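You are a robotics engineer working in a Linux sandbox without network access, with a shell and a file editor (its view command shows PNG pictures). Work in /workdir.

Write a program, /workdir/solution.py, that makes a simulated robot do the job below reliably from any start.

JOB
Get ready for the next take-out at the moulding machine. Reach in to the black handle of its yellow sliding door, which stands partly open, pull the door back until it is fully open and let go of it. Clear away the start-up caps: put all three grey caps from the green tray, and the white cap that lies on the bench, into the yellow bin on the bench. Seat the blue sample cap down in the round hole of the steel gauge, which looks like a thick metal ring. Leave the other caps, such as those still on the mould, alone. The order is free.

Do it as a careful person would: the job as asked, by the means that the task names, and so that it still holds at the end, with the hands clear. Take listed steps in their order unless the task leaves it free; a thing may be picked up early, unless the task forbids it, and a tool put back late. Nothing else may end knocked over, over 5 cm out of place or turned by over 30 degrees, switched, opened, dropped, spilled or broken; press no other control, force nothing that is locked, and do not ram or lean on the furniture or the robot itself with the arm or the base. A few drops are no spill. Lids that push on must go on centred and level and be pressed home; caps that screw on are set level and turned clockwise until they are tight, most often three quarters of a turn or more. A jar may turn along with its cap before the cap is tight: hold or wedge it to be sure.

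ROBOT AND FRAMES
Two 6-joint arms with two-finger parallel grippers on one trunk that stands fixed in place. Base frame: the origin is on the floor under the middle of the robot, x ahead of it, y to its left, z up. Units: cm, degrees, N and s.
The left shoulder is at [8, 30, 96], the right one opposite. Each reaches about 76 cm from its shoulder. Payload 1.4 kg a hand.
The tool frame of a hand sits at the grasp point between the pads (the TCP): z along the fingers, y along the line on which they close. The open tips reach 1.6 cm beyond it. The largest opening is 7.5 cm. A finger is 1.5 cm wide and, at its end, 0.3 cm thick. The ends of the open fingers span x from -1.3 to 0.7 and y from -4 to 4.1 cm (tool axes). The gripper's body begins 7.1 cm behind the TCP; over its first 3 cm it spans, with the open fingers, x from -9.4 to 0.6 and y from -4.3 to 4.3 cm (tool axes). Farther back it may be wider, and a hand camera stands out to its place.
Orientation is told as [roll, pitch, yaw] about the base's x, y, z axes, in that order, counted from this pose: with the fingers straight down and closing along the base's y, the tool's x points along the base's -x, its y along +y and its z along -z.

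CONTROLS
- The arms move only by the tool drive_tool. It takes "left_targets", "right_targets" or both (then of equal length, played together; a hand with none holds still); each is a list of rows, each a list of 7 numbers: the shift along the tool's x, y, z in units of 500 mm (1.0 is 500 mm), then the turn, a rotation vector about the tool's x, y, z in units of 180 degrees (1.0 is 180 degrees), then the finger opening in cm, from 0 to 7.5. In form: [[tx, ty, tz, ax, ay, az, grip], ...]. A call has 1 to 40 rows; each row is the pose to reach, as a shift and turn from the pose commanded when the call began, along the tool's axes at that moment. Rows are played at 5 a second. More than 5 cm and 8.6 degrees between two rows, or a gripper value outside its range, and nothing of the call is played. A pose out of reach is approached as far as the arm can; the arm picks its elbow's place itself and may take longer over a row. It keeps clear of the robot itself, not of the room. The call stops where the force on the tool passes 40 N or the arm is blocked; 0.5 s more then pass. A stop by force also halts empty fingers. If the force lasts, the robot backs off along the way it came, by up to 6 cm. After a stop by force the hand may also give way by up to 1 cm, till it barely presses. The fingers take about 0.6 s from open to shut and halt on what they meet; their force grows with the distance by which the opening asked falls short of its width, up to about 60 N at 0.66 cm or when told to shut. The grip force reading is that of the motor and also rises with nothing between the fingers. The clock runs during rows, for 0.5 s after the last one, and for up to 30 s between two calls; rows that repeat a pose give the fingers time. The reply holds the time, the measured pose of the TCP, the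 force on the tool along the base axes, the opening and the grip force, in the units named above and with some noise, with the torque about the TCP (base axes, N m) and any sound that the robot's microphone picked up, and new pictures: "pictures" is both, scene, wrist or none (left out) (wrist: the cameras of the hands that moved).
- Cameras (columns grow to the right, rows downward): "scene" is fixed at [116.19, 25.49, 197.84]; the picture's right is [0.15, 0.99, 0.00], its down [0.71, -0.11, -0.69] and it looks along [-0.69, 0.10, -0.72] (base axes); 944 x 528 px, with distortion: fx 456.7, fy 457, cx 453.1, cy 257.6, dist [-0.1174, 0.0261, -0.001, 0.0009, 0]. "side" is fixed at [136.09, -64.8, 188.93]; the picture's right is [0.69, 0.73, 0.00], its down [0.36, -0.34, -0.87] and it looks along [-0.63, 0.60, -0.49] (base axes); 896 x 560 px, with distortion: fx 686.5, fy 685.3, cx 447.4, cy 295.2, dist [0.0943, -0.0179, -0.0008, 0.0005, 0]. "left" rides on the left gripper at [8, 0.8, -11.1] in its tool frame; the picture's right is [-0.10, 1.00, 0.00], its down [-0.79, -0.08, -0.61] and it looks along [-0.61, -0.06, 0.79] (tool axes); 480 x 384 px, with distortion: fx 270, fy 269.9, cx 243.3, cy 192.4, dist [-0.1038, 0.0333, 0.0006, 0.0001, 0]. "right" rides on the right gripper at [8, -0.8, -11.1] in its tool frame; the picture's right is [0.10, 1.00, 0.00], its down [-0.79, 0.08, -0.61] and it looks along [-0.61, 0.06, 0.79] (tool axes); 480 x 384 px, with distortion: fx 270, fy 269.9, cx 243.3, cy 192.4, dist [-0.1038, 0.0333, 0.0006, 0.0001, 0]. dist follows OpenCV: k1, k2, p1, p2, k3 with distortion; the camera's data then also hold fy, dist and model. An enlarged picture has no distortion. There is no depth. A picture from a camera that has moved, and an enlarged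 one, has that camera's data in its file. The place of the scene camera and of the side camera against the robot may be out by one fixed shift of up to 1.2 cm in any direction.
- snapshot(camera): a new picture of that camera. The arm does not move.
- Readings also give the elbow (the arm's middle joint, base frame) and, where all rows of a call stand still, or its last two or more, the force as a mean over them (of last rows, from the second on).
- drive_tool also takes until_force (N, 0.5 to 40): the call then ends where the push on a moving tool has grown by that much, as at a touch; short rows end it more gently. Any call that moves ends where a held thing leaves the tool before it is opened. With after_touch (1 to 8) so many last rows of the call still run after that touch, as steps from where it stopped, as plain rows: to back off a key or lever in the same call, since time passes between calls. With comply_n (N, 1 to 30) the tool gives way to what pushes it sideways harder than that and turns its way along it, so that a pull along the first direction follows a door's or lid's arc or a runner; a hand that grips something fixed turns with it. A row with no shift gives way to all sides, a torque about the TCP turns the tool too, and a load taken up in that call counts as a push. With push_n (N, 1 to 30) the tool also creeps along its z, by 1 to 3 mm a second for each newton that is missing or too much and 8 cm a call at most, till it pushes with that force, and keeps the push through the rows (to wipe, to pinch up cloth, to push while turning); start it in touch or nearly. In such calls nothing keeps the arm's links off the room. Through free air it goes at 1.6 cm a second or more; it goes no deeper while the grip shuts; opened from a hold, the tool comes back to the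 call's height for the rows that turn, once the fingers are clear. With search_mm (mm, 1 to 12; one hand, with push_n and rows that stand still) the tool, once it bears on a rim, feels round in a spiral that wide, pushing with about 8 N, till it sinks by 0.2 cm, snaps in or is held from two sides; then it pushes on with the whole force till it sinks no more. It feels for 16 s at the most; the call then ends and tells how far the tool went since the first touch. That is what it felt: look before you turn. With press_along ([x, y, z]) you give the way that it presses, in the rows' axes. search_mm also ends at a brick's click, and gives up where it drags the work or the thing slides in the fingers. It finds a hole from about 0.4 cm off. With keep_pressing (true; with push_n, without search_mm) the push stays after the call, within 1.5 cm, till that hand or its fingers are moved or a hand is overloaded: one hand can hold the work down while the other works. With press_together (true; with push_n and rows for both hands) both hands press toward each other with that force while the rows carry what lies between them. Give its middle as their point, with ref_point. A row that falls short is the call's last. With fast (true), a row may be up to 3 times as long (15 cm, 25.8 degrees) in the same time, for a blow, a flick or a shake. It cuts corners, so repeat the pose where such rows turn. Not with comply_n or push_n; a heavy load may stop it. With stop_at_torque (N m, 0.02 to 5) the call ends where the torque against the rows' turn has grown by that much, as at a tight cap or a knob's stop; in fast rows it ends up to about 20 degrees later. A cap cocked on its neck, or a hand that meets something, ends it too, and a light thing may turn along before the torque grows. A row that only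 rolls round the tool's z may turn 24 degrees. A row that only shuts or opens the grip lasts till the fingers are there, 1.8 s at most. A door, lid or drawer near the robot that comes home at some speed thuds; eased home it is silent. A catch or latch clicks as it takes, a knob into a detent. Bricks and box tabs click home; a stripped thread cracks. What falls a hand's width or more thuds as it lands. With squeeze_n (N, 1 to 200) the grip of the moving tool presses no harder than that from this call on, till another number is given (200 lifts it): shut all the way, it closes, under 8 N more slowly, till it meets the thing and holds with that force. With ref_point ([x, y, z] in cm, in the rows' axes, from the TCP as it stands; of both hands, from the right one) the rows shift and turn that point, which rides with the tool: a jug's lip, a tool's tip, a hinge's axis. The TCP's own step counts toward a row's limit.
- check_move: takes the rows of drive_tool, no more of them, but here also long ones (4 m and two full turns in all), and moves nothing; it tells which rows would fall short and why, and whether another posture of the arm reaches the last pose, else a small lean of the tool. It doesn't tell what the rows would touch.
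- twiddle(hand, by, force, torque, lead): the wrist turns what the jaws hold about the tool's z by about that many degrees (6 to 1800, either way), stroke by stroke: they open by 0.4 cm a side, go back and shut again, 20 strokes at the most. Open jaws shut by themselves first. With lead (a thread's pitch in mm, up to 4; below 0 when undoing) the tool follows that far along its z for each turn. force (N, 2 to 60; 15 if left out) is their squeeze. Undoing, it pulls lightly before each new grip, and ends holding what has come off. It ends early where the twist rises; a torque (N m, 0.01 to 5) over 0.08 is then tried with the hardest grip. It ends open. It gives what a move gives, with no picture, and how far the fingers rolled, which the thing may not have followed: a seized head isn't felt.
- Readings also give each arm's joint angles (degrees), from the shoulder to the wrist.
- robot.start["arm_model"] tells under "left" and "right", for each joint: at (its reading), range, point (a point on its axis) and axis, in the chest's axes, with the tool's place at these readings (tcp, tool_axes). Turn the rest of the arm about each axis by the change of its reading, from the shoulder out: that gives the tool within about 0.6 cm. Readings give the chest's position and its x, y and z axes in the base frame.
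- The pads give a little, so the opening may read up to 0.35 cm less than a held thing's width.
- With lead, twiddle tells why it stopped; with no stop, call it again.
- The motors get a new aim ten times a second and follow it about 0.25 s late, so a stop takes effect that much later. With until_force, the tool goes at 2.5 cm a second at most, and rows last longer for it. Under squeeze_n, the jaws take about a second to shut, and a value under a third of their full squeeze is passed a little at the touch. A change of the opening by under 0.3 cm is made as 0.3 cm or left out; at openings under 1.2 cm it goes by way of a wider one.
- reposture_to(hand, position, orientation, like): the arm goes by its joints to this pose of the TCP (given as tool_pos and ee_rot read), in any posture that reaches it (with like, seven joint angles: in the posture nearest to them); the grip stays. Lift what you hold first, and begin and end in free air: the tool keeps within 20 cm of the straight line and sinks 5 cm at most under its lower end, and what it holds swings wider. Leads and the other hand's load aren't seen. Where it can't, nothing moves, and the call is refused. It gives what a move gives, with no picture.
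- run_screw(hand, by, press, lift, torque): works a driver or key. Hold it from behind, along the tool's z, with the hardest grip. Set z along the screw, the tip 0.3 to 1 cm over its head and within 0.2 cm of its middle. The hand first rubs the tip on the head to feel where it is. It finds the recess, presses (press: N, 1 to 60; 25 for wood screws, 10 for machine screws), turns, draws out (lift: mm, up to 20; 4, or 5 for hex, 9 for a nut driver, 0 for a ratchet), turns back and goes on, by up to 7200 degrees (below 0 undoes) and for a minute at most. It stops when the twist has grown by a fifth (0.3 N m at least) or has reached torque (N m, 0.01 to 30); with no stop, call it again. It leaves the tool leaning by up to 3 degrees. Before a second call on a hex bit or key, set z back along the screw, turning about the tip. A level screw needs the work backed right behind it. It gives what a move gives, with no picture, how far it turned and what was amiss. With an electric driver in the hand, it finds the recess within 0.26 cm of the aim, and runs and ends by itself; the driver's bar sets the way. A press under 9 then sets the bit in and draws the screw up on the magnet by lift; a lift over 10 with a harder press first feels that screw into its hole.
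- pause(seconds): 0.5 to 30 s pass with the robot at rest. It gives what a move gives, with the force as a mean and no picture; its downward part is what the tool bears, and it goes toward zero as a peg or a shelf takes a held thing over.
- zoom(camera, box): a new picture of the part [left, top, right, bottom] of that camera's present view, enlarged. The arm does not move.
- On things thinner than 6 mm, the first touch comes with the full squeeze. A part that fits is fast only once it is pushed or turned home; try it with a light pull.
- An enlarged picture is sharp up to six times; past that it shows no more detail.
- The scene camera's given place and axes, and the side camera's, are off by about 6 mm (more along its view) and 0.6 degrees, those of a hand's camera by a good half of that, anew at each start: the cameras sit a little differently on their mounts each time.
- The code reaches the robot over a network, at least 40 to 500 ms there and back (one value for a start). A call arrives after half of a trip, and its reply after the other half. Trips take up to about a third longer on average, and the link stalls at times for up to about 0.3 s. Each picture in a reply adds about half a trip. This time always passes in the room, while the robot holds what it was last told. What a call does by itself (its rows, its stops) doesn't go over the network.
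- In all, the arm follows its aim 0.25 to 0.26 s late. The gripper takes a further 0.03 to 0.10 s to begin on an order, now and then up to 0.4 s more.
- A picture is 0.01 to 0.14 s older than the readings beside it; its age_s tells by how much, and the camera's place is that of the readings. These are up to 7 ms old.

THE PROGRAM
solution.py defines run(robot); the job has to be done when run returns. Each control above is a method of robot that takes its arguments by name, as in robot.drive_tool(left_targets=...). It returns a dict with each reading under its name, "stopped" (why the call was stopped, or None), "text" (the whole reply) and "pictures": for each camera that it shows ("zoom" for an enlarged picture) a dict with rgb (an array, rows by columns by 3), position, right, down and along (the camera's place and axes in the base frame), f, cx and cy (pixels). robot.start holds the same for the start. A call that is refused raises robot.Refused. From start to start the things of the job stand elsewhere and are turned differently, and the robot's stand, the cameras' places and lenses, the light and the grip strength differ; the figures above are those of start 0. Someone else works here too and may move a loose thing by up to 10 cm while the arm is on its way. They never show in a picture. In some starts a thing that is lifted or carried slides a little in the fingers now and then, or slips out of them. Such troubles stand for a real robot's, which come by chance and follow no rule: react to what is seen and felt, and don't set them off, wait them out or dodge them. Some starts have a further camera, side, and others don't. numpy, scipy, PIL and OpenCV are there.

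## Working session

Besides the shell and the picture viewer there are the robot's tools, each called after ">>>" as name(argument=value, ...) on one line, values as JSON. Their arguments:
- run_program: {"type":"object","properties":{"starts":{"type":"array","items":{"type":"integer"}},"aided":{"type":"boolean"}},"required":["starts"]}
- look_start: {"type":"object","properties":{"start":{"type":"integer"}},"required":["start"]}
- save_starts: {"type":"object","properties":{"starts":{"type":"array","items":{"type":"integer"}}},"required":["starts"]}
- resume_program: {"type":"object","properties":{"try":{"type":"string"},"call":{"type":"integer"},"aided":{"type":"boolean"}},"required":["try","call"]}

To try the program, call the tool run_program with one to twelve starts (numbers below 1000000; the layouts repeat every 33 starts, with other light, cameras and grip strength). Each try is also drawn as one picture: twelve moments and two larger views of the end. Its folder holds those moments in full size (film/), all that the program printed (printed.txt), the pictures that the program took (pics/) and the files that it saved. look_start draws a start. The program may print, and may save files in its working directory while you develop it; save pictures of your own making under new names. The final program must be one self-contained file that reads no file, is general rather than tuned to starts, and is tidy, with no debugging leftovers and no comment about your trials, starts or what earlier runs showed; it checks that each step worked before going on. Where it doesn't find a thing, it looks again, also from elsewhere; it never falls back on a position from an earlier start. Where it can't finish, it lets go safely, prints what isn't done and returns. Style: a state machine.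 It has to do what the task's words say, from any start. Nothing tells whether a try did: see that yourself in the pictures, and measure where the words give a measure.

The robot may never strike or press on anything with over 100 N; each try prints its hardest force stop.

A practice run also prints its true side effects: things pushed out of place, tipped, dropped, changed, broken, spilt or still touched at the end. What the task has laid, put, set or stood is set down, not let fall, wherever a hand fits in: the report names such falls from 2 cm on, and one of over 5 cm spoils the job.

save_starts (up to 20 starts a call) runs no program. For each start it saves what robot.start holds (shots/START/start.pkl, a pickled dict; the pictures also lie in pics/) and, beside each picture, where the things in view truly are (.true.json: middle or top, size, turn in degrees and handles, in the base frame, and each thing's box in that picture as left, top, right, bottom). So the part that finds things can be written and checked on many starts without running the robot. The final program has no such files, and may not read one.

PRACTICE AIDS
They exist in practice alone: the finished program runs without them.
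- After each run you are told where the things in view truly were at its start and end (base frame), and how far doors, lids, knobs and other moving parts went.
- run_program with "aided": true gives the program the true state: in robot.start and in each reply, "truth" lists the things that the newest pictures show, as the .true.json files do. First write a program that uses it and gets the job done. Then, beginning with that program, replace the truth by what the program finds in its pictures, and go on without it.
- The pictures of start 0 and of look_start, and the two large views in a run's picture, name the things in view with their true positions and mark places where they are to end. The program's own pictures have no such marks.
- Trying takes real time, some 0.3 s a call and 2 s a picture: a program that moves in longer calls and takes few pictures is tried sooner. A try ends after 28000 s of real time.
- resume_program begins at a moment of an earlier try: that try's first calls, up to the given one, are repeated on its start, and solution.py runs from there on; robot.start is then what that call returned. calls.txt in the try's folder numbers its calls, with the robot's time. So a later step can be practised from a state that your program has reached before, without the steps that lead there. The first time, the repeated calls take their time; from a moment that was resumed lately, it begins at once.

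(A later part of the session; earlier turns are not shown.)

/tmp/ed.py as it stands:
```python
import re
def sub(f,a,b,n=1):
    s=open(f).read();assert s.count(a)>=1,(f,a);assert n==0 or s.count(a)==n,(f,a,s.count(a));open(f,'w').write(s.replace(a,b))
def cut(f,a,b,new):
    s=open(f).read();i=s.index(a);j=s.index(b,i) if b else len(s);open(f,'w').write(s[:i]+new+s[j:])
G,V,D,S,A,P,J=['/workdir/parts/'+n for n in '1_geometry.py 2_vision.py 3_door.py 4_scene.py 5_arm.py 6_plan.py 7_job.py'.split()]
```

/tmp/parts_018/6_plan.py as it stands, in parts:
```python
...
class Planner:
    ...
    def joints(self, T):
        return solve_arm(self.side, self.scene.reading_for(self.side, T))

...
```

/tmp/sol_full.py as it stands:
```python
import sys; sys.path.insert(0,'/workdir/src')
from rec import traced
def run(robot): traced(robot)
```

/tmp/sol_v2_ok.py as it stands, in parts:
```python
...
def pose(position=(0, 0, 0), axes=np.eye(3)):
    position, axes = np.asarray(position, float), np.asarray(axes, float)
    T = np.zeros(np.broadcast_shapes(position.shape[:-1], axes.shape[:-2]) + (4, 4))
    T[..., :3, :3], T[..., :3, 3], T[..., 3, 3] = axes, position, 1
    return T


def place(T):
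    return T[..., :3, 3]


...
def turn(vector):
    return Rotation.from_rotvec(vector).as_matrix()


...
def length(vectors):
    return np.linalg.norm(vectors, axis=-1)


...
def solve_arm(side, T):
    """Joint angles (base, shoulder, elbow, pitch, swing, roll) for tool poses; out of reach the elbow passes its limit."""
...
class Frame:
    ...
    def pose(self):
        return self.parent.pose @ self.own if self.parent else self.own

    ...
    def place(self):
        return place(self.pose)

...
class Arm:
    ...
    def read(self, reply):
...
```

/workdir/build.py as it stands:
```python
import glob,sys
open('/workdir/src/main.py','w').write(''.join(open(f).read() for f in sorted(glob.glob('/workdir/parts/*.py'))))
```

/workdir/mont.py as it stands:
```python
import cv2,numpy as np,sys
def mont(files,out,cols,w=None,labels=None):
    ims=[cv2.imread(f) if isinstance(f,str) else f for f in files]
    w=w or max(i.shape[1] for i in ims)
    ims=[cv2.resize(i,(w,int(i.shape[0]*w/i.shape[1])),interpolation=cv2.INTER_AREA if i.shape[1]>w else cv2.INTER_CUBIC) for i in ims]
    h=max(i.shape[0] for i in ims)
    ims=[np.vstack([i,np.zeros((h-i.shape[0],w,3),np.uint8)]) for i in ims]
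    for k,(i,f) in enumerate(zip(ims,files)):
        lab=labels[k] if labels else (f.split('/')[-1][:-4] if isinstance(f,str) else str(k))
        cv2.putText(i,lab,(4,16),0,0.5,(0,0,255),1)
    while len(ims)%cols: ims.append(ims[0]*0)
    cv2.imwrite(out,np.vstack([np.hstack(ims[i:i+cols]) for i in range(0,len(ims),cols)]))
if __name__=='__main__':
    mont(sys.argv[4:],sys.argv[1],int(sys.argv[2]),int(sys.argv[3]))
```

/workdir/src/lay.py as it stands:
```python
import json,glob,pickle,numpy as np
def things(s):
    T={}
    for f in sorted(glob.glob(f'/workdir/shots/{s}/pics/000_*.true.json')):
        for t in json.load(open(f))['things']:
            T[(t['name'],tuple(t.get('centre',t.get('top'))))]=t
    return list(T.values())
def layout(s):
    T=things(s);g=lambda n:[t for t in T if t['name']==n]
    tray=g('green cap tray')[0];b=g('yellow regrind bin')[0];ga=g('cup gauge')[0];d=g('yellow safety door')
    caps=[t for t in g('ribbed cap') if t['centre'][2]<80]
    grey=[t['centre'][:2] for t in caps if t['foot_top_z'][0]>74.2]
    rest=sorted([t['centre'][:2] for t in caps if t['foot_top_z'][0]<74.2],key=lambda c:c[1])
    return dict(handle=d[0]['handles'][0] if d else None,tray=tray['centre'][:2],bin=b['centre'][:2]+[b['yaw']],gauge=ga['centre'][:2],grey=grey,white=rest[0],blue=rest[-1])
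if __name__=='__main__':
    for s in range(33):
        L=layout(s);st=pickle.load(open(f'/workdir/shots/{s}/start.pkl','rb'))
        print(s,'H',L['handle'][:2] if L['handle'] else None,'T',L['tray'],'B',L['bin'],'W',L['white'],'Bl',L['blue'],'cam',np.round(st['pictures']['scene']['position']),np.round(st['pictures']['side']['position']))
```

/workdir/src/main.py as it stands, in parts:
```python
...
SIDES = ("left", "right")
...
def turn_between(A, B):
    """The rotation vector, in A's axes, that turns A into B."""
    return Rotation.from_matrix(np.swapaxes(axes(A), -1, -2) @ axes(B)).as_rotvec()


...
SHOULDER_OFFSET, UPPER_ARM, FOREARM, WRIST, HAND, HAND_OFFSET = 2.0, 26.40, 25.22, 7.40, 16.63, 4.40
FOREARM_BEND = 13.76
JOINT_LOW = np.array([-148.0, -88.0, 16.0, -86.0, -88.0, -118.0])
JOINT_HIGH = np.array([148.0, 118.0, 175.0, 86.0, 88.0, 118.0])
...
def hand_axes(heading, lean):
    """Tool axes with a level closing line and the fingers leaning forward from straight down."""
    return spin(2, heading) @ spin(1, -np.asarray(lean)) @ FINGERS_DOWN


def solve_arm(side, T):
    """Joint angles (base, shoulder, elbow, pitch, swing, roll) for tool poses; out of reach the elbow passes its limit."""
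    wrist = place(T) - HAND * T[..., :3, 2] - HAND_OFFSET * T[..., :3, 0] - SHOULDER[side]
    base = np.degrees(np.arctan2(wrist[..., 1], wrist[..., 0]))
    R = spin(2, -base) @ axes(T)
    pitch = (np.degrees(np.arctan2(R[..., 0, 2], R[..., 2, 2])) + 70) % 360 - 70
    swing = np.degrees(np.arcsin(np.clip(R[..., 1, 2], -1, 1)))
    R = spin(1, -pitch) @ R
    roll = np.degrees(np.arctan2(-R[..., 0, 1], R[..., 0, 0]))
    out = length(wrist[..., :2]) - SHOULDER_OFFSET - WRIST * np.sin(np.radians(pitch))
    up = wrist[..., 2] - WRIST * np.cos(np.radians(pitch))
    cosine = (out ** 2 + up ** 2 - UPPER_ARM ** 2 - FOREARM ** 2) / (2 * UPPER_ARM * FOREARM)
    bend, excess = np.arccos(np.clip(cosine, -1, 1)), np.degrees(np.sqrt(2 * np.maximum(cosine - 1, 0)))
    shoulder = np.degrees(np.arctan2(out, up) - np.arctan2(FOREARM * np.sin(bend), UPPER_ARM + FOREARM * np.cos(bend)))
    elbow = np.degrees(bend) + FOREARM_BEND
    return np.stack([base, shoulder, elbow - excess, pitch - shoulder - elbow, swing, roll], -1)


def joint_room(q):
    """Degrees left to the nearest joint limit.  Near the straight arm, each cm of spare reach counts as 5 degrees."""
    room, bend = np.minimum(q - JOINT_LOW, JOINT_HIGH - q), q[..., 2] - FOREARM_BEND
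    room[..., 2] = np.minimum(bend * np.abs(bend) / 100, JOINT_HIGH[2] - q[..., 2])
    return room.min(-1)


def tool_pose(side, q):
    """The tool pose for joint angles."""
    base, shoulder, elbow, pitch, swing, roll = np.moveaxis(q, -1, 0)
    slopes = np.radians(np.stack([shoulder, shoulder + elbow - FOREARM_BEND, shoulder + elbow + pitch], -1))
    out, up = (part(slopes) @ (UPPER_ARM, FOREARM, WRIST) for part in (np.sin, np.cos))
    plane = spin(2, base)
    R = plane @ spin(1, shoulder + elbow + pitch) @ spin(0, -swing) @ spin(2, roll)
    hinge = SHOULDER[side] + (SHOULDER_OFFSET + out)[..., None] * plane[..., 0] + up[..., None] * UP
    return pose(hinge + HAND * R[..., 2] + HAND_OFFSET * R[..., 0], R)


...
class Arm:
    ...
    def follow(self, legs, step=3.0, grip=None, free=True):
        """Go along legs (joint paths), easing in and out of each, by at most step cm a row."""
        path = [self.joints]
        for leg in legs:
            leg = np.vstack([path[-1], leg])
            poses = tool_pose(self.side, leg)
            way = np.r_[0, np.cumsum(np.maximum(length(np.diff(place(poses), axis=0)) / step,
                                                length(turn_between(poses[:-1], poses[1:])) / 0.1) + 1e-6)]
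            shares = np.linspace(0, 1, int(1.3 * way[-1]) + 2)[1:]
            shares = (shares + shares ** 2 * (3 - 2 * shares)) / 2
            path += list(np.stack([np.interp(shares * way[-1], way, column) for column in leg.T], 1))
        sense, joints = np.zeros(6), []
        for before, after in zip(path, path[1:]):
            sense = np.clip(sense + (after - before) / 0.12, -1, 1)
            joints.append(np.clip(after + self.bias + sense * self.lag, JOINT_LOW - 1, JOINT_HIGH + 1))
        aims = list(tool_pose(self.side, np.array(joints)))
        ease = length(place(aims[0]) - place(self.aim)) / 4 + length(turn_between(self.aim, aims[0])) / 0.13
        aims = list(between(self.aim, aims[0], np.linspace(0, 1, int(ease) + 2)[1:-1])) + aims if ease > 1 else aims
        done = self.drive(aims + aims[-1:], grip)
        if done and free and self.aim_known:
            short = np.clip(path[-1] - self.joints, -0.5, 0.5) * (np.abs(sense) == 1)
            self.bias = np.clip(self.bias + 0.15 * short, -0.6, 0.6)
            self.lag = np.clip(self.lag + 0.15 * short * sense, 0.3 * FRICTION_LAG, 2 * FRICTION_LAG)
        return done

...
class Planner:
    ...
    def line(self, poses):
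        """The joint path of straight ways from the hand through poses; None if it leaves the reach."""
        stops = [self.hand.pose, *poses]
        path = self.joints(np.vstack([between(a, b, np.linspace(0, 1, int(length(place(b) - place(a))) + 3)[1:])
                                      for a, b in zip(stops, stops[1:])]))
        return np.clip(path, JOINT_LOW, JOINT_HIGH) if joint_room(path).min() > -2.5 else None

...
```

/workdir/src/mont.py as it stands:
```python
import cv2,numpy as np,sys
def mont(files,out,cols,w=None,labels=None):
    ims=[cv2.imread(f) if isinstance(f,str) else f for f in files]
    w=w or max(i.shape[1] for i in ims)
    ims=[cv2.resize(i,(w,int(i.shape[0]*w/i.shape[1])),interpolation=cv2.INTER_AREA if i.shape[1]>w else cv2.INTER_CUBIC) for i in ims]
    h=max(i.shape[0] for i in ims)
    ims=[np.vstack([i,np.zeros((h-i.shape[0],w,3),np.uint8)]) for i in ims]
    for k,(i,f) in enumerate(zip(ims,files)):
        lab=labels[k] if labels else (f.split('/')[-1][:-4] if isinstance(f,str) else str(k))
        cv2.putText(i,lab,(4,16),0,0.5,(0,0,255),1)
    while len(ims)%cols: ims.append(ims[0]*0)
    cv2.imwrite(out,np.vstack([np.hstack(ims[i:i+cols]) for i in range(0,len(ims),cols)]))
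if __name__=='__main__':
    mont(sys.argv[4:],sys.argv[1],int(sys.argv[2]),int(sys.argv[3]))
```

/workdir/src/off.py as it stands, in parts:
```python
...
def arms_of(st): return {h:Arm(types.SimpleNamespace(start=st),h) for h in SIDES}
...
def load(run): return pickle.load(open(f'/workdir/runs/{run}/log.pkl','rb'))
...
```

>>> resume_program(try="029_start240", call=63, aided=true)

```text
start 240: the program ran to its end; ended at 198 s after 19 calls; force stops 0; side effects: good cap is still touched; picture: runs/033_start240/film.png
truly, at the start (base frame, cm): yellow safety door middle [26.4, 45.6, 151.0], slid to 50.0 (shut 0.0, open 82.0); ribbed cap middle [60.2, 12.5, 75.7], turned 0.0 degrees; yellow regrind bin middle [76.3, -20.8, 79.0], turned -55.0 degrees; ribbed cap middle [66.7, 12.8, 75.7], turned 40.0 degrees; ribbed cap middle [60.4, 6.0, 75.7], turned 80.0 degrees; ribbed cap middle [54.7, 36.2, 75.3], turned 42.0 degrees; bore of the cup gauge top [72.2, 26.0, 74.4], turned 0.0 degrees; ribbed cap middle [57.4, -22.6, 75.3], turned 160.0 degrees; cup gauge middle [72.2, 26.0, 75.0], turned 0.0 degrees; green cap tray middle [70.2, 7.0, 75.7], turned 0.0 degrees
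truly, at the end (base frame, cm): yellow safety door middle [26.4, 45.6, 151.0], slid to 50.0 (shut 0.0, open 82.0); ribbed cap middle [72.7, -16.2, 78.3], turned 24.0 degrees; yellow regrind bin middle [76.1, -20.8, 79.0], turned -55.0 degrees; ribbed cap middle [77.6, -22.3, 92.6], turned 34.0 degrees; ribbed cap middle [72.8, -18.4, 75.7], turned 93.0 degrees; ribbed cap middle [54.7, 36.2, 75.3], turned 42.0 degrees; bore of the cup gauge top [72.2, 26.0, 74.4], turned 0.0 degrees; ribbed cap middle [57.4, -22.6, 75.3], turned 160.0 degrees; left bench drawer middle [85.0, -16.7, 61.6], slid to 0.0 (shut 0.0, open 36.0); green cap tray middle [70.2, 7.0, 75.7], turned 0.0 degrees
truly, parts that move: yellow safety door slides from 0 (shut) to 820 (open) mm: 500 at the start, 500 to 500 on the way, 500 at the end; left bench drawer slides from 0 (shut) to 360 (open) mm: 0 at the start, 0 to 0 on the way, 0 at the end
first 176.1 [76.98, -23.82, 96.32] [65.6 34.9 12.4] [-10.7, -2.4, -2.9] None [[77.5, -22.5, 92.1]]
aim [ 77.2 -23.6  97.6] [66.2 32.  13.7] 177.3 [77.18, -23.77, 97.72] [65.4 33.3 13. ] [-6.0, -2.1, -0.7] None [[77.7, -22.3, 93.6]]
   hold 178.4 [77.19, -23.77, 97.72] [65.4 33.3 13. ] [-5.8, -0.3, 0.0] None [[77.7, -22.3, 93.6]]
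aim [ 77.4 -23.6  96.9] [68.3 28.7 15.7] 179.7 [77.32, -23.87, 97.68] [66.8 30.4 14.7] [-9.5, -2.2, -1.3] None [[77.8, -22.3, 93.5]]
   hold 180.8 [77.32, -23.75, 97.65] [66.8 30.3 14.8] [-13.6, -3.8, -1.5] None [[77.8, -22.3, 93.6]]
aim [ 77.5 -23.6  96.3] [70.4 25.2 17.8] 182.0 [77.54, -23.71, 96.9] [69.4 26.5 16.8] [-13.2, -2.6, -0.8] None [[77.7, -22.3, 92.7]]
   hold 183.1 [77.56, -23.7, 97.02] [69.3 26.4 16.8] [-9.3, -1.5, -0.8] None [[77.7, -22.3, 92.8]]
aim [ 77.6 -23.6  95.8] [72.5 21.7 19.7] 184.4 [77.57, -23.68, 96.63] [70.6 24.3 18.2] [2.4, -0.2, 1.2] None [[77.5, -22.4, 92.4]]
   hold 185.5 [77.57, -23.67, 96.6] [70.6 24.3 18.2] [2.0, 0.1, 1.6] None [[77.5, -22.3, 92.4]]
aim [ 77.5 -23.6  96.3] [70.4 25.2 17.8] 186.7 [77.52, -23.68, 97.0] [70.6 23.4 19. ] [-6.9, -0.8, 0.3] None [[77.3, -22.4, 92.7]]
   hold 187.9 [77.53, -23.68, 97.01] [70.6 23.4 19. ] [-7.1, -1.9, -0.8] None [[77.3, -22.4, 92.7]]
aim [ 77.4 -23.6  96.9] [68.3 28.7 15.7] 189.1 [77.32, -23.73, 95.33] [69.4 28.7 16.1] [14.5, 2.0, 1.4] None [[77.8, -22.3, 92.5]]
   hold 190.2 [77.34, -23.73, 95.25] [69.4 28.9 15.9] [12.5, 2.2, 0.7] None [[77.5, -22.3, 91.0]]
aim [ 77.2 -23.6  97.6] [66.2 32.  13.7] 191.4 [77.24, -23.74, 96.58] [67.5 30.5 15. ] [10.5, 2.4, 1.3] None [[77.6, -22.3, 92.3]]
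   hold 192.6 [77.24, -23.74, 96.57] [67.5 30.5 15. ] [9.5, 1.7, 0.0] None [[77.6, -22.3, 92.3]]
aim [ 77.  -23.6  97.9] [64.1 35.6 11.4] 193.8 [77.0, -23.71, 96.51] [65.4 35.  12.3] [11.0, 2.3, 0.8] None [[77.5, -22.3, 92.3]]
   hold 194.9 [77.0, -23.71, 96.5] [65.4 35.  12.3] [10.1, 1.6, 0.1] None [[77.5, -22.3, 92.3]]
quick 196.6 [77.45, -23.67, 96.3] [69.9 26.2 17.4] [-14.8, -3.8, -1.2] None [[77.3, -22.4, 91.0]]
   hold 197.7 [77.55, -23.67, 96.78] [69.9 25.5 17.4] [-12.3, -2.2, -1.2] None [[77.6, -22.3, 92.6]]
```

```bash
cd /workdir; cp /tmp/sol_full.py solution.py
```

```text
(no output)
```

>>> run_program(starts=[332], aided=true)

```text
start 332: the program ran to its end; ended at 415 s after 154 calls; force stops 0; side effects: ribbed cap was let fall 2 cm into its place; ribbed cap was let fall 3 cm into its place; picture: runs/034_start332/film.png
truly, at the start (base frame, cm): yellow safety door middle [6.4, 55.6, 151.0], slid to 50.0 (shut 0.0, open 82.0); ribbed cap middle [47.0, 17.7, 75.7], turned 0.0 degrees; yellow regrind bin middle [73.5, -14.5, 79.0], turned 171.0 degrees; ribbed cap middle [53.5, 18.0, 75.7], turned 40.0 degrees; ribbed cap middle [47.2, 11.2, 75.7], turned 80.0 degrees; ribbed cap middle [41.7, 30.4, 75.3], turned 23.0 degrees; bore of the cup gauge top [59.0, 31.2, 74.4], turned 0.0 degrees; ribbed cap middle [34.7, -4.9, 75.3], turned -166.0 degrees; cup gauge middle [59.0, 31.2, 75.0], turned 0.0 degrees; green cap tray middle [57.0, 12.2, 75.7], turned 0.0 degrees; left bench drawer middle [65.0, -6.7, 61.6], slid to 0.0 (shut 0.0, open 36.0)
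truly, at the end (base frame, cm): yellow safety door middle [-25.6, 55.6, 151.0], slid to 82.0 (shut 0.0, open 82.0); ribbed cap middle [68.8, -12.6, 78.3], turned -48.0 degrees; yellow regrind bin middle [71.8, -14.6, 79.0], turned 173.0 degrees; ribbed cap middle [71.5, -17.8, 75.7], turned 107.0 degrees; ribbed cap middle [68.9, -12.5, 75.7], turned 34.0 degrees; ribbed cap middle [58.9, 31.4, 75.8], turned 35.0 degrees; bore of the cup gauge top [58.9, 31.4, 74.4], turned 0.0 degrees; ribbed cap middle [78.2, -13.5, 75.7], turned -91.0 degrees
truly, parts that move: yellow safety door slides from 0 (shut) to 820 (open) mm: 500 at the start, 500 to 820 on the way, 820 at the end; left bench drawer slides from 0 (shut) to 360 (open) mm: 0 at the start, 0 to 0 on the way, 0 at the end; bench scale tare button slides from 0 (shut) to 2 (open) mm: -0 at the start, -0 to -0 on the way, -0 at the end; mould cleaner spray button slides from 0 (shut) to 3 (open) mm: -0 at the start, -0 to -0 on the way, -0 at the end
```

```bash
cd /workdir; export OMP_NUM_THREADS=1 OPENBLAS_NUM_THREADS=1; cat > /tmp/e5.py <<'E'
import sys; sys.path.insert(0,'/workdir/src')
from off import *
for run in sys.argv[1:]:
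    log=load(run);arms=arms_of(log[0][2]);aim={h:arms[h].pose for h in SIDES};last=None;print(run)
    for n,(name,kw,r) in enumerate(log):
        h=next((s for s in SIDES if s+'_targets' in kw),kw.get('hand'))
        if not n or not h: continue
        before=arms[h].pose;q0=arms[h].joints.copy();arms[h].read(r)
        if name=='reposture_to': aim[h]=before;continue
        A=np.array([aim[h]@pose(np.array(x[:3])*50,turn(np.array(x[3:6])*np.pi)) for x in kw[h+'_targets']])
        aim[h]=arms[h].pose if r['stopped'] else A[-1]
        b=[x for x in r.get('truth',[]) if 'bin' in x['name']]
        moved=b and last is not None and length(np.array(b[0]['centre'])-last)>0.15
        e=solve_arm(h,A)[:,2]
        if moved or e.min()<29: print('  ',n,h[0],len(A),'elbow %.0f min %.0f end %.0f'%(q0[2],e.min(),e[-1]),'z %.1f>%.1f'%(before[2,3],arms[h].pose[2,3]),'dp',np.round(place(A[-1]-arms[h].pose),1),'BIN %s'%np.round(np.array(b[0]['centre'])-last,1) if moved else '')
        if b: last=np.array(b[0]['centre'])
E
python3 /tmp/e5.py 034_start332 029_start200 029_start233 029_start220 029_start227 029_start273 029_start223; grep release runs/034_start332/trace.txt
```

```text
034_start332
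   12 r 10 elbow 39 min 26 end 26 z 80.6>76.3 dp [-0.2 -0.  -0.7] 
   13 r 2 elbow 27 min 26 end 26 z 76.3>76.0 dp [-0.1  0.  -0.4] 
   14 r 5 elbow 27 min 26 end 26 z 76.0>76.2 dp [-0.2 -0.1 -0.5] 
   20 r 16 elbow 36 min 26 end 26 z 90.6>80.0 dp [-0.4 -0.1 -1.4] 
   21 r 4 elbow 28 min 26 end 26 z 80.0>78.8 dp [ 0.  -0.1 -0.2] 
   22 r 16 elbow 27 min 30 end 34 z 78.8>89.6 dp [ 0.1 -0.1  1.5] BIN [-0.1 -0.2  0. ]
   36 r 16 elbow 34 min 22 end 22 z 89.8>77.4 dp [ 0.3  0.1  0.6] 
   37 r 4 elbow 22 min 22 end 22 z 77.4>77.8 dp [-0.1  0.   0.2] 
   38 r 16 elbow 20 min 25 end 31 z 77.8>88.1 dp [ 0.1  0.   0.6] BIN [-1.6  0.1  0. ]
   69 r 17 elbow 41 min 29 end 29 z 91.4>80.1 dp [-0.2 -0.2 -0.9] 
   70 r 4 elbow 28 min 29 end 29 z 80.1>80.0 dp [-0.2 -0.2 -0.9] 
029_start200
   27 r 10 elbow 40 min 15 end 15 z 80.7>75.2 dp [ 0.2  0.2  0.2] 
   28 r 3 elbow 21 min 15 end 15 z 75.2>76.6 dp [-0.4 -0.4 -1.1] 
   29 r 2 elbow 18 min 15 end 15 z 76.6>75.5 dp [-0.1 -0.2 -0.2] 
   30 r 5 elbow 17 min 15 end 15 z 75.5>75.9 dp [-0.2 -0.2 -0.6] 
   31 r 7 elbow 19 min 27 end 35 z 75.9>79.1 dp [ 0.7  0.7  2.5] 
   37 r 16 elbow 35 min 22 end 22 z 91.2>78.4 dp [ 0.4  0.   0.9] 
   38 r 4 elbow 21 min 22 end 22 z 78.4>79.4 dp [-0.2 -0.  -0. ] 
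   39 r 16 elbow 21 min 25 end 45 z 79.4>90.0 dp [ 0.3  0.   1.5] 
   53 r 16 elbow 37 min 24 end 24 z 92.0>81.7 dp [-0.5 -0.2 -1.8] 
   54 r 4 elbow 26 min 24 end 24 z 81.7>80.2 dp [ 0.  -0.1 -0.3] 
   55 r 16 elbow 25 min 28 end 35 z 80.2>91.2 dp [ 0.1 -0.   1.5] 
029_start233
   11 r 10 elbow 39 min 25 end 25 z 80.5>76.0 dp [-0.  -0.1 -0.4] 
   12 r 5 elbow 26 min 25 end 25 z 76.0>76.1 dp [-0.1 -0.1 -0.5] 
029_start220
   17 l 16 elbow 36 min 22 end 22 z 91.8>80.9 dp [-0.2  0.  -1. ] 
   18 l 4 elbow 23 min 22 end 22 z 80.9>80.7 dp [-0.2  0.  -0.8] 
   19 l 16 elbow 21 min 25 end 32 z 80.7>91.5 dp [ 0.1 -0.1  1.3] 
   33 l 17 elbow 36 min 22 end 22 z 92.2>80.2 dp [-0.1 -0.  -0.3] 
   34 l 4 elbow 23 min 22 end 22 z 80.2>80.1 dp [-0.  -0.  -0.2] 
   35 l 16 elbow 23 min 26 end 33 z 80.1>91.2 dp [ 0.1 -0.1  1.7] BIN [-0.3  0.1  0. ]
   50 l 17 elbow 42 min 25 end 25 z 94.3>83.0 dp [-0.1  0.  -0.9] 
   51 l 4 elbow 29 min 25 end 25 z 83.0>82.8 dp [-0.   0.  -0.7] 
   65 l 16 elbow 35 min 20 end 20 z 91.7>80.6 dp [-0.   0.2 -0.9] 
   66 l 4 elbow 24 min 20 end 20 z 80.6>80.7 dp [-0.   0.2 -0.9] 
   67 l 16 elbow 24 min 27 end 33 z 80.7>91.9 dp [ 0.1  0.   1.5] 
029_start227
   105 r 16 elbow 33 min 28 end 28 z 92.5>81.1 dp [-0.3  0.1 -0.8] 
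   106 r 4 elbow 26 min 28 end 28 z 81.1>81.2 dp [-0.3  0.1 -0.9] 
   107 r 16 elbow 26 min 29 end 33 z 81.2>92.7 dp [-0.  -0.   0.3] 
029_start273
   34 r 16 elbow 34 min 27 end 27 z 92.5>80.7 dp [-0.   0.2 -0.4] 
   35 r 4 elbow 28 min 27 end 27 z 80.7>80.5 dp [ 0.1  0.1 -0.1] 
   68 r 16 elbow 33 min 24 end 24 z 93.5>82.0 dp [-0.3  0.2 -0.7] BIN [-0.4 -0.1  0. ]
   69 r 4 elbow 25 min 24 end 24 z 82.0>82.4 dp [-0.2  0.1 -1. ] 
   70 r 17 elbow 24 min 27 end 44 z 82.4>93.4 dp [ 0.   0.   1.4] 
029_start223
   34 r 17 elbow 33 min 25 end 25 z 90.8>78.8 dp [-0.3  0.1 -0.6] 
   35 r 4 elbow 25 min 25 end 25 z 78.8>78.9 dp [-0.3  0.2 -0.7] 
   36 r 17 elbow 24 min 28 end 47 z 78.9>90.1 dp [ 0.1  0.   1. ] 
   50 r 17 elbow 35 min 28 end 28 z 91.3>79.7 dp [-0.2  0.1 -0.8] 
   51 r 4 elbow 30 min 28 end 28 z 79.7>79.6 dp [-0.1  0.1 -0.7] 
   67 r 16 elbow 40 min 24 end 24 z 92.2>81.1 dp [-0.2  0.2 -0.7] 
   68 r 4 elbow 24 min 24 end 24 z 81.1>81.0 dp [-0.3  0.2 -0.6] 
   69 r 18 elbow 25 min 26 end 37 z 81.0>92.2 dp [ 0.1  0.1  1.6] 
 20    74    release right [ 74.29 -18.08  80.93] [69, 34, -38] gap 0.48 cap z 78.24 tilt 40
 36   128    release right [ 70.79 -14.73  78.26] [-4, 46, 4] gap 0.33 cap z 77.02 tilt 9
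 53   183    release right [ 68.64 -15.25  80.2 ] [-5, 43, 1] gap 0.3 cap z 78.77 tilt 2
 69   240    release right [ 77.15 -14.21  81.08] [116, 3, -57] gap 0.26 cap z 78.03 tilt 55
 90   300    release left [59.2  31.17 78.02] [16, 18, 1] gap 5.62 cap z 76.28 tilt 1
```

```bash
cd /workdir; export OMP_NUM_THREADS=1 OPENBLAS_NUM_THREADS=1; python3 - <<'E'
import sys;sys.path.insert(0,'/tmp')
from ed import *
sub(G,'''    bend, excess = np.arccos(np.clip(cosine, -1, 1)), np.degrees(np.sqrt(2 * np.maximum(cosine - 1, 0)))
''','''    bend = np.arccos(np.clip(cosine, -1, 1)) - np.sqrt(2 * np.clip(cosine - 1, 0, 2))
''')
sub(G,"[base, shoulder, elbow - excess, pitch - shoulder - elbow, swing, roll]","[base, shoulder, elbow, pitch - shoulder - elbow, swing, roll]")
sub(G,'''def tool_pose(side, q):
''','''def slackened(q):
    """Joint angles that give up the last millimetres of reach to keep the elbow bent, as a straight arm shakes."""
    share = FOREARM / (UPPER_ARM + FOREARM)
    return q + np.maximum(STEADY_ELBOW - q[..., 2:3], 0) * (0, -share, 1, share - 1, 0, 0)


def tool_pose(side, q):
''')
sub(G,"FOREARM_BEND = 13.76\n","FOREARM_BEND, STEADY_ELBOW = 13.76, 29.0\n")
sub(A,"            leg = np.vstack([path[-1], leg])\n","            leg = np.vstack([path[-1], np.clip(slackened(leg), JOINT_LOW, JOINT_HIGH)])\n")
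sub(P,"        return np.clip(path, JOINT_LOW, JOINT_HIGH) if joint_room(path).min() > -2.5 else None","        return path if joint_room(path).min() > -2.5 else None")
E
python3 build.py; python3 - <<'E'
import sys;sys.path.insert(0,'/workdir/src')
from main import *
np.set_printoptions(precision=2,suppress=True)
for x in (76,76.5,76.8,77,77.2,77.6,90,200):
    T=pose((x,-24,81.4),hand_axes(5,52));q=solve_arm('right',T);S=tool_pose('right',slackened(q))
    print(x,q,joint_room(q),place(S-T),np.degrees(length(turn_between(S,T))))
E
grep -n "solve_arm\|joints_for" parts/*.py | cut -c1-150
```

```text
76 [ 4.88 94.08 -2.84 36.76  0.09 -0.07] -2.7548725309319493 [-0.99 -0.08 -0.07] 2.5931867723571973e-15
76.5 [ 4.84 97.28 -9.31 40.03  0.13 -0.1 ] -5.323259376865035 [-1.48 -0.13 -0.1 ] 6.752783979508954e-15
76.8 [  4.82  98.84 -12.46  41.62   0.14  -0.11] -6.876116802295027 [-1.78 -0.15 -0.12] 1.492574367648926e-14
77 [  4.8   99.79 -14.38  42.59   0.16  -0.12] -7.9162823575528805 [-1.98 -0.17 -0.13] 2.6964195191435156e-16
77.2 [  4.79 100.68 -16.17  43.49   0.17  -0.13] -8.96038976077906 [-2.17 -0.18 -0.14] 1.4012377711211359e-14
77.6 [  4.75 102.33 -19.5   45.17   0.19  -0.15] -11.060430214343416 [-2.57 -0.21 -0.17] 7.649390777424346e-15
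90 [  3.96 131.3  -77.88  74.59   0.82  -0.64] -83.98328755428726 [-14.88  -1.03  -0.56] 7.277207441496033e-15
200 [   1.59  144.06 -100.83   84.82    2.69   -2.1 ] -131.31225400046978 [-124.7    -3.46   -1.95] 1.0704735555362867e-15
parts/1_geometry.py:109:def solve_arm(side, T):
parts/2_vision.py:85:    def joints_for(self, T):
parts/2_vision.py:88:        return solve_arm(self.side, shifted(T @ inverse(self.own), -shift)) - turns
parts/5_arm.py:29:        fine = solve_arm(self.side, T)
parts/6_plan.py:65:        self.other, self.joints = SIDES[side == "left"], self.hand.joints_for
parts/7_job.py:528:            if joint_room(solve_arm(self.side, arm.aim)) < -1:
```

>>> run_program(starts=[332,240,220,200,385,388,392,339], aided=true)

```text
start 332: the program ran to its end; ended at 420 s after 154 calls; force stops 0; side effects: none; picture: runs/035_start332/film.png
truly, at the start (base frame, cm): yellow safety door middle [6.4, 55.6, 151.0], slid to 50.0 (shut 0.0, open 82.0); ribbed cap middle [47.0, 17.7, 75.7], turned 0.0 degrees; yellow regrind bin middle [73.5, -14.5, 79.0], turned 171.0 degrees; ribbed cap middle [53.5, 18.0, 75.7], turned 40.0 degrees; ribbed cap middle [47.2, 11.2, 75.7], turned 80.0 degrees; ribbed cap middle [41.7, 30.4, 75.3], turned 23.0 degrees; bore of the cup gauge top [59.0, 31.2, 74.4], turned 0.0 degrees; ribbed cap middle [34.7, -4.9, 75.3], turned -166.0 degrees; cup gauge middle [59.0, 31.2, 75.0], turned 0.0 degrees; green cap tray middle [57.0, 12.2, 75.7], turned 0.0 degrees; left bench drawer middle [65.0, -6.7, 61.6], slid to 0.0 (shut 0.0, open 36.0)
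truly, at the end (base frame, cm): yellow safety door middle [-25.6, 55.6, 151.0], slid to 82.0 (shut 0.0, open 82.0); ribbed cap middle [69.6, -12.6, 78.3], turned -46.0 degrees; yellow regrind bin middle [72.5, -14.4, 79.0], turned 172.0 degrees; ribbed cap middle [71.2, -18.0, 75.7], turned 87.0 degrees; ribbed cap middle [69.6, -12.4, 75.7], turned 33.0 degrees; ribbed cap middle [58.9, 31.5, 75.8], turned 38.0 degrees; bore of the cup gauge top [58.9, 31.5, 74.4], turned -1.0 degrees; ribbed cap middle [78.8, -17.0, 75.7], turned -158.0 degrees
truly, parts that move: yellow safety door slides from 0 (shut) to 820 (open) mm: 500 at the start, 500 to 820 on the way, 820 at the end; left bench drawer slides from 0 (shut) to 360 (open) mm: 0 at the start, 0 to 0 on the way, 0 at the end; bench scale tare button slides from 0 (shut) to 2 (open) mm: -0 at the start, -0 to -0 on the way, -0 at the end; mould cleaner spray button slides from 0 (shut) to 3 (open) mm: -0 at the start, -0 to -0 on the way, -0 at the end

start 240: the program ran to its end; ended at 359 s after 165 calls; force stops 0; side effects: ribbed cap was let fall 2 cm into its place; picture: runs/035_start240/film.png
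truly, at the start (base frame, cm): yellow safety door middle [26.4, 45.6, 151.0], slid to 50.0 (shut 0.0, open 82.0); ribbed cap middle [60.2, 12.5, 75.7], turned 0.0 degrees; yellow regrind bin middle [76.3, -20.8, 79.0], turned -55.0 degrees; ribbed cap middle [66.7, 12.8, 75.7], turned 40.0 degrees; ribbed cap middle [60.4, 6.0, 75.7], turned 80.0 degrees; ribbed cap middle [54.7, 36.2, 75.3], turned 42.0 degrees; bore of the cup gauge top [72.2, 26.0, 74.4], turned 0.0 degrees; ribbed cap middle [57.4, -22.6, 75.3], turned 160.0 degrees; cup gauge middle [72.2, 26.0, 75.0], turned 0.0 degrees; green cap tray middle [70.2, 7.0, 75.7], turned 0.0 degrees
truly, at the end (base frame, cm): yellow safety door middle [-5.6, 45.6, 151.0], slid to 82.0 (shut 0.0, open 82.0); ribbed cap middle [74.0, -15.0, 78.3], turned -10.0 degrees; yellow regrind bin middle [76.1, -20.9, 79.0], turned -55.0 degrees; ribbed cap middle [75.7, -23.3, 75.7], turned 31.0 degrees; ribbed cap middle [72.7, -17.0, 75.7], turned 88.0 degrees; ribbed cap middle [72.0, 26.5, 75.8], turned -3.0 degrees; bore of the cup gauge top [72.0, 26.5, 74.4], turned -1.0 degrees; ribbed cap middle [68.5, -18.3, 77.3], turned 81.0 degrees
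truly, parts that move: yellow safety door slides from 0 (shut) to 820 (open) mm: 500 at the start, 500 to 820 on the way, 820 at the end; left bench drawer slides from 0 (shut) to 360 (open) mm: 0 at the start, 0 to 0 on the way, 0 at the end

start 220: the program ran to its end; ended at 359 s after 153 calls; force stops 0; side effects: ribbed cap was let fall 4 cm into its place; picture: runs/035_start220/film.png
truly, at the start (base frame, cm): yellow safety door middle [1.4, 70.6, 151.0], slid to 50.0 (shut 0.0, open 82.0); ribbed cap middle [47.4, 37.5, 75.7], turned 0.0 degrees; yellow regrind bin middle [75.8, 6.1, 79.0], turned 152.0 degrees; ribbed cap middle [53.9, 37.8, 75.7], turned 40.0 degrees; ribbed cap middle [47.6, 31.0, 75.7], turned 80.0 degrees; ribbed cap middle [46.8, 61.3, 75.3], turned 162.0 degrees; bore of the cup gauge top [59.4, 51.0, 74.4], turned 0.0 degrees; ribbed cap middle [41.3, -0.7, 75.3], turned 113.0 degrees; green cap tray middle [57.4, 32.0, 75.7], turned 0.0 degrees; cup gauge middle [59.4, 51.0, 75.0], turned 0.0 degrees; left bench drawer middle [60.0, 8.3, 61.6], slid to 0.0 (shut 0.0, open 36.0)
truly, at the end (base frame, cm): yellow safety door middle [-30.6, 70.6, 151.0], slid to 82.0 (shut 0.0, open 82.0); ribbed cap middle [70.8, 4.9, 77.2], turned -69.0 degrees; yellow regrind bin middle [75.7, 6.1, 79.0], turned 152.0 degrees; ribbed cap middle [75.5, 4.4, 75.7], turned 88.0 degrees; ribbed cap middle [75.9, 1.8, 78.3], turned 127.0 degrees; ribbed cap middle [59.3, 51.1, 75.8], turned 148.0 degrees; bore of the cup gauge top [59.3, 51.1, 74.4], turned -1.0 degrees; ribbed cap middle [68.5, 6.6, 78.4], turned 41.0 degrees
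truly, parts that move: yellow safety door slides from 0 (shut) to 820 (open) mm: 500 at the start, 500 to 820 on the way, 820 at the end; left bench drawer slides from 0 (shut) to 360 (open) mm: 0 at the start, 0 to 0 on the way, 0 at the end; bench scale tare button slides from 0 (shut) to 2 (open) mm: -0 at the start, -0 to -0 on the way, -0 at the end; mould cleaner spray button slides from 0 (shut) to 3 (open) mm: -0 at the start, -0 to -0 on the way, -0 at the end

start 200: the program ran to its end; ended at 351 s after 152 calls; force stops 0; side effects: ribbed cap was let fall 3 cm into its place; picture: runs/035_start200/film.png
truly, at the start (base frame, cm): yellow safety door middle [6.4, 55.6, 151.0], slid to 50.0 (shut 0.0, open 82.0); ribbed cap middle [47.0, 17.7, 75.7], turned 0.0 degrees; yellow regrind bin middle [73.5, -14.5, 79.0], turned 171.0 degrees; ribbed cap middle [53.5, 18.0, 75.7], turned 40.0 degrees; ribbed cap middle [47.2, 11.2, 75.7], turned 80.0 degrees; ribbed cap middle [41.7, 30.4, 75.3], turned 23.0 degrees; bore of the cup gauge top [59.0, 31.2, 74.4], turned 0.0 degrees; ribbed cap middle [34.7, -4.9, 75.3], turned -166.0 degrees; cup gauge middle [59.0, 31.2, 75.0], turned 0.0 degrees; green cap tray middle [57.0, 12.2, 75.7], turned 0.0 degrees; left bench drawer middle [65.0, -6.7, 61.6], slid to 0.0 (shut 0.0, open 36.0)
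truly, at the end (base frame, cm): yellow safety door middle [-25.6, 55.6, 151.0], slid to 82.0 (shut 0.0, open 82.0); ribbed cap middle [71.1, -9.8, 78.3], turned -43.0 degrees; yellow regrind bin middle [73.5, -14.5, 79.0], turned 171.0 degrees; ribbed cap middle [71.2, -10.4, 75.7], turned 47.0 degrees; ribbed cap middle [73.2, -17.6, 75.7], turned 92.0 degrees; ribbed cap middle [58.8, 31.7, 75.8], turned 38.0 degrees; bore of the cup gauge top [58.8, 31.7, 74.4], turned -1.0 degrees; ribbed cap middle [68.7, -15.5, 77.1], turned 103.0 degrees
truly, parts that move: yellow safety door slides from 0 (shut) to 820 (open) mm: 500 at the start, 500 to 820 on the way, 820 at the end; left bench drawer slides from 0 (shut) to 360 (open) mm: 0 at the start, 0 to 0 on the way, 0 at the end; bench scale tare button slides from 0 (shut) to 2 (open) mm: -0 at the start, -0 to -0 on the way, -0 at the end; mould cleaner spray button slides from 0 (shut) to 3 (open) mm: -0 at the start, -0 to -0 on the way, -0 at the end

start 385: the program ran to its end; ended at 497 s after 183 calls; force stops 0; side effects: ribbed cap was let fall 4 cm into its place; picture: runs/035_start385/film.png
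truly, at the start (base frame, cm): yellow safety door middle [1.4, 70.6, 151.0], slid to 50.0 (shut 0.0, open 82.0); ribbed cap middle [47.4, 37.5, 75.7], turned 0.0 degrees; yellow regrind bin middle [75.8, 6.1, 79.0], turned 152.0 degrees; ribbed cap middle [53.9, 37.8, 75.7], turned 40.0 degrees; ribbed cap middle [47.6, 31.0, 75.7], turned 80.0 degrees; ribbed cap middle [46.8, 61.3, 75.3], turned 162.0 degrees; bore of the cup gauge top [59.4, 51.0, 74.4], turned 0.0 degrees; ribbed cap middle [41.3, -0.7, 75.3], turned 113.0 degrees; green cap tray middle [57.4, 32.0, 75.7], turned 0.0 degrees; cup gauge middle [59.4, 51.0, 75.0], turned 0.0 degrees; left bench drawer middle [60.0, 8.3, 61.6], slid to 0.0 (shut 0.0, open 36.0)
truly, at the end (base frame, cm): yellow safety door middle [-30.6, 70.6, 151.0], slid to 82.0 (shut 0.0, open 82.0); ribbed cap middle [70.8, 5.9, 77.3], turned 73.0 degrees; yellow regrind bin middle [75.7, 6.1, 79.0], turned 152.0 degrees; ribbed cap middle [75.5, 5.9, 75.7], turned 128.0 degrees; ribbed cap middle [75.1, 3.7, 78.3], turned 124.0 degrees; ribbed cap middle [59.2, 51.2, 75.8], turned 107.0 degrees; bore of the cup gauge top [59.2, 51.2, 74.4], turned 0.0 degrees; ribbed cap middle [75.5, 11.4, 77.0], turned 26.0 degrees
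truly, parts that move: yellow safety door slides from 0 (shut) to 820 (open) mm: 500 at the start, 500 to 820 on the way, 820 at the end; left bench drawer slides from 0 (shut) to 360 (open) mm: 0 at the start, 0 to 0 on the way, 0 at the end; mould cleaner spray button slides from 0 (shut) to 3 (open) mm: -0 at the start, -0 to -0 on the way, -0 at the end; bench scale tare button slides from 0 (shut) to 2 (open) mm: -0 at the start, -0 to -0 on the way, -0 at the end
Setback in deliver: the cap does not get down into the bin
Setback in pick_sample: the blue is not to be seen

start 388: the program ran to its end; ended at 365 s after 167 calls; force stops 0; side effects: none; picture: runs/035_start388/film.png
truly, at the start (base frame, cm): yellow safety door middle [26.4, 45.6, 151.0], slid to 50.0 (shut 0.0, open 82.0); ribbed cap middle [56.4, 12.5, 75.7], turned 0.0 degrees; yellow regrind bin middle [74.9, -23.4, 79.0], turned 8.0 degrees; ribbed cap middle [62.9, 12.8, 75.7], turned 40.0 degrees; ribbed cap middle [56.6, 6.0, 75.7], turned 80.0 degrees; ribbed cap middle [64.7, 35.7, 75.3], turned -86.0 degrees; bore of the cup gauge top [68.4, 26.0, 74.4], turned 0.0 degrees; ribbed cap middle [57.7, -17.7, 75.3], turned 162.0 degrees; cup gauge middle [68.4, 26.0, 75.0], turned 0.0 degrees; green cap tray middle [66.4, 7.0, 75.7], turned 0.0 degrees
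truly, at the end (base frame, cm): yellow safety door middle [-5.6, 45.6, 151.0], slid to 82.0 (shut 0.0, open 82.0); ribbed cap middle [75.2, -28.2, 75.7], turned 27.0 degrees; yellow regrind bin middle [74.9, -23.4, 79.0], turned 8.0 degrees; ribbed cap middle [78.2, -20.0, 75.7], turned -131.0 degrees; ribbed cap middle [71.6, -21.8, 75.7], turned 51.0 degrees; ribbed cap middle [68.3, 26.3, 75.8], turned -139.0 degrees; bore of the cup gauge top [68.3, 26.3, 74.4], turned -1.0 degrees; ribbed cap middle [72.7, -27.7, 78.3], turned 153.0 degrees
truly, parts that move: yellow safety door slides from 0 (shut) to 820 (open) mm: 500 at the start, 500 to 820 on the way, 820 at the end; left bench drawer slides from 0 (shut) to 360 (open) mm: 0 at the start, 0 to 0 on the way, 0 at the end

start 392: the program ran to its end; ended at 448 s after 190 calls; force stops 0; side effects: none; picture: runs/035_start392/film.png
truly, at the start (base frame, cm): yellow safety door middle [21.4, 60.6, 151.0], slid to 50.0 (shut 0.0, open 82.0); ribbed cap middle [62.0, 20.4, 75.7], turned 0.0 degrees; yellow regrind bin middle [73.6, -7.1, 79.0], turned -4.0 degrees; ribbed cap middle [68.5, 20.7, 75.7], turned 40.0 degrees; ribbed cap middle [62.2, 13.9, 75.7], turned 80.0 degrees; ribbed cap middle [61.5, 47.4, 75.3], turned -45.0 degrees; bore of the cup gauge top [74.0, 33.9, 74.4], turned 0.0 degrees; ribbed cap middle [50.0, -13.9, 75.3], turned 0.0 degrees; cup gauge middle [74.0, 33.9, 75.0], turned 0.0 degrees; green cap tray middle [72.0, 14.9, 75.7], turned 0.0 degrees
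truly, at the end (base frame, cm): yellow safety door middle [-10.6, 60.6, 151.0], slid to 82.0 (shut 0.0, open 82.0); ribbed cap middle [72.4, -3.1, 75.7], turned -48.0 degrees; yellow regrind bin middle [73.6, -7.1, 79.0], turned -4.0 degrees; ribbed cap middle [68.3, -8.6, 75.7], turned -38.0 degrees; ribbed cap middle [74.9, -9.9, 75.7], turned 102.0 degrees; ribbed cap middle [73.7, 34.6, 75.8], turned -48.0 degrees; bore of the cup gauge top [73.7, 34.6, 74.4], turned -1.0 degrees; ribbed cap middle [70.5, -3.5, 78.3], turned -11.0 degrees
truly, parts that move: yellow safety door slides from 0 (shut) to 820 (open) mm: 500 at the start, 500 to 820 on the way, 820 at the end; left bench drawer slides from 0 (shut) to 360 (open) mm: 0 at the start, 0 to 0 on the way, 0 at the end

start 339: the program ran to its end; ended at 364 s after 166 calls; force stops 0; side effects: none; picture: runs/035_start339/film.png
truly, at the start (base frame, cm): yellow safety door middle [26.4, 45.6, 151.0], slid to 50.0 (shut 0.0, open 82.0); ribbed cap middle [60.2, 12.5, 75.7], turned 0.0 degrees; yellow regrind bin middle [76.3, -20.8, 79.0], turned -55.0 degrees; ribbed cap middle [66.7, 12.8, 75.7], turned 40.0 degrees; ribbed cap middle [60.4, 6.0, 75.7], turned 80.0 degrees; ribbed cap middle [54.7, 36.2, 75.3], turned 42.0 degrees; bore of the cup gauge top [72.2, 26.0, 74.4], turned 0.0 degrees; ribbed cap middle [57.4, -22.6, 75.3], turned 160.0 degrees; cup gauge middle [72.2, 26.0, 75.0], turned 0.0 degrees; green cap tray middle [70.2, 7.0, 75.7], turned 0.0 degrees
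truly, at the end (base frame, cm): yellow safety door middle [-5.6, 45.6, 151.0], slid to 82.0 (shut 0.0, open 82.0); ribbed cap middle [74.2, -14.3, 77.1], turned 14.0 degrees; yellow regrind bin middle [76.3, -20.8, 79.0], turned -55.0 degrees; ribbed cap middle [80.1, -23.0, 75.7], turned 44.0 degrees; ribbed cap middle [74.0, -19.3, 75.7], turned 91.0 degrees; ribbed cap middle [72.0, 25.6, 75.8], turned 22.0 degrees; bore of the cup gauge top [72.0, 25.6, 74.4], turned 1.0 degrees; ribbed cap middle [76.7, -27.5, 76.9], turned -174.0 degrees
truly, parts that move: yellow safety door slides from 0 (shut) to 820 (open) mm: 500 at the start, 500 to 820 on the way, 820 at the end; left bench drawer slides from 0 (shut) to 360 (open) mm: 0 at the start, 0 to 0 on the way, 0 at the end
```

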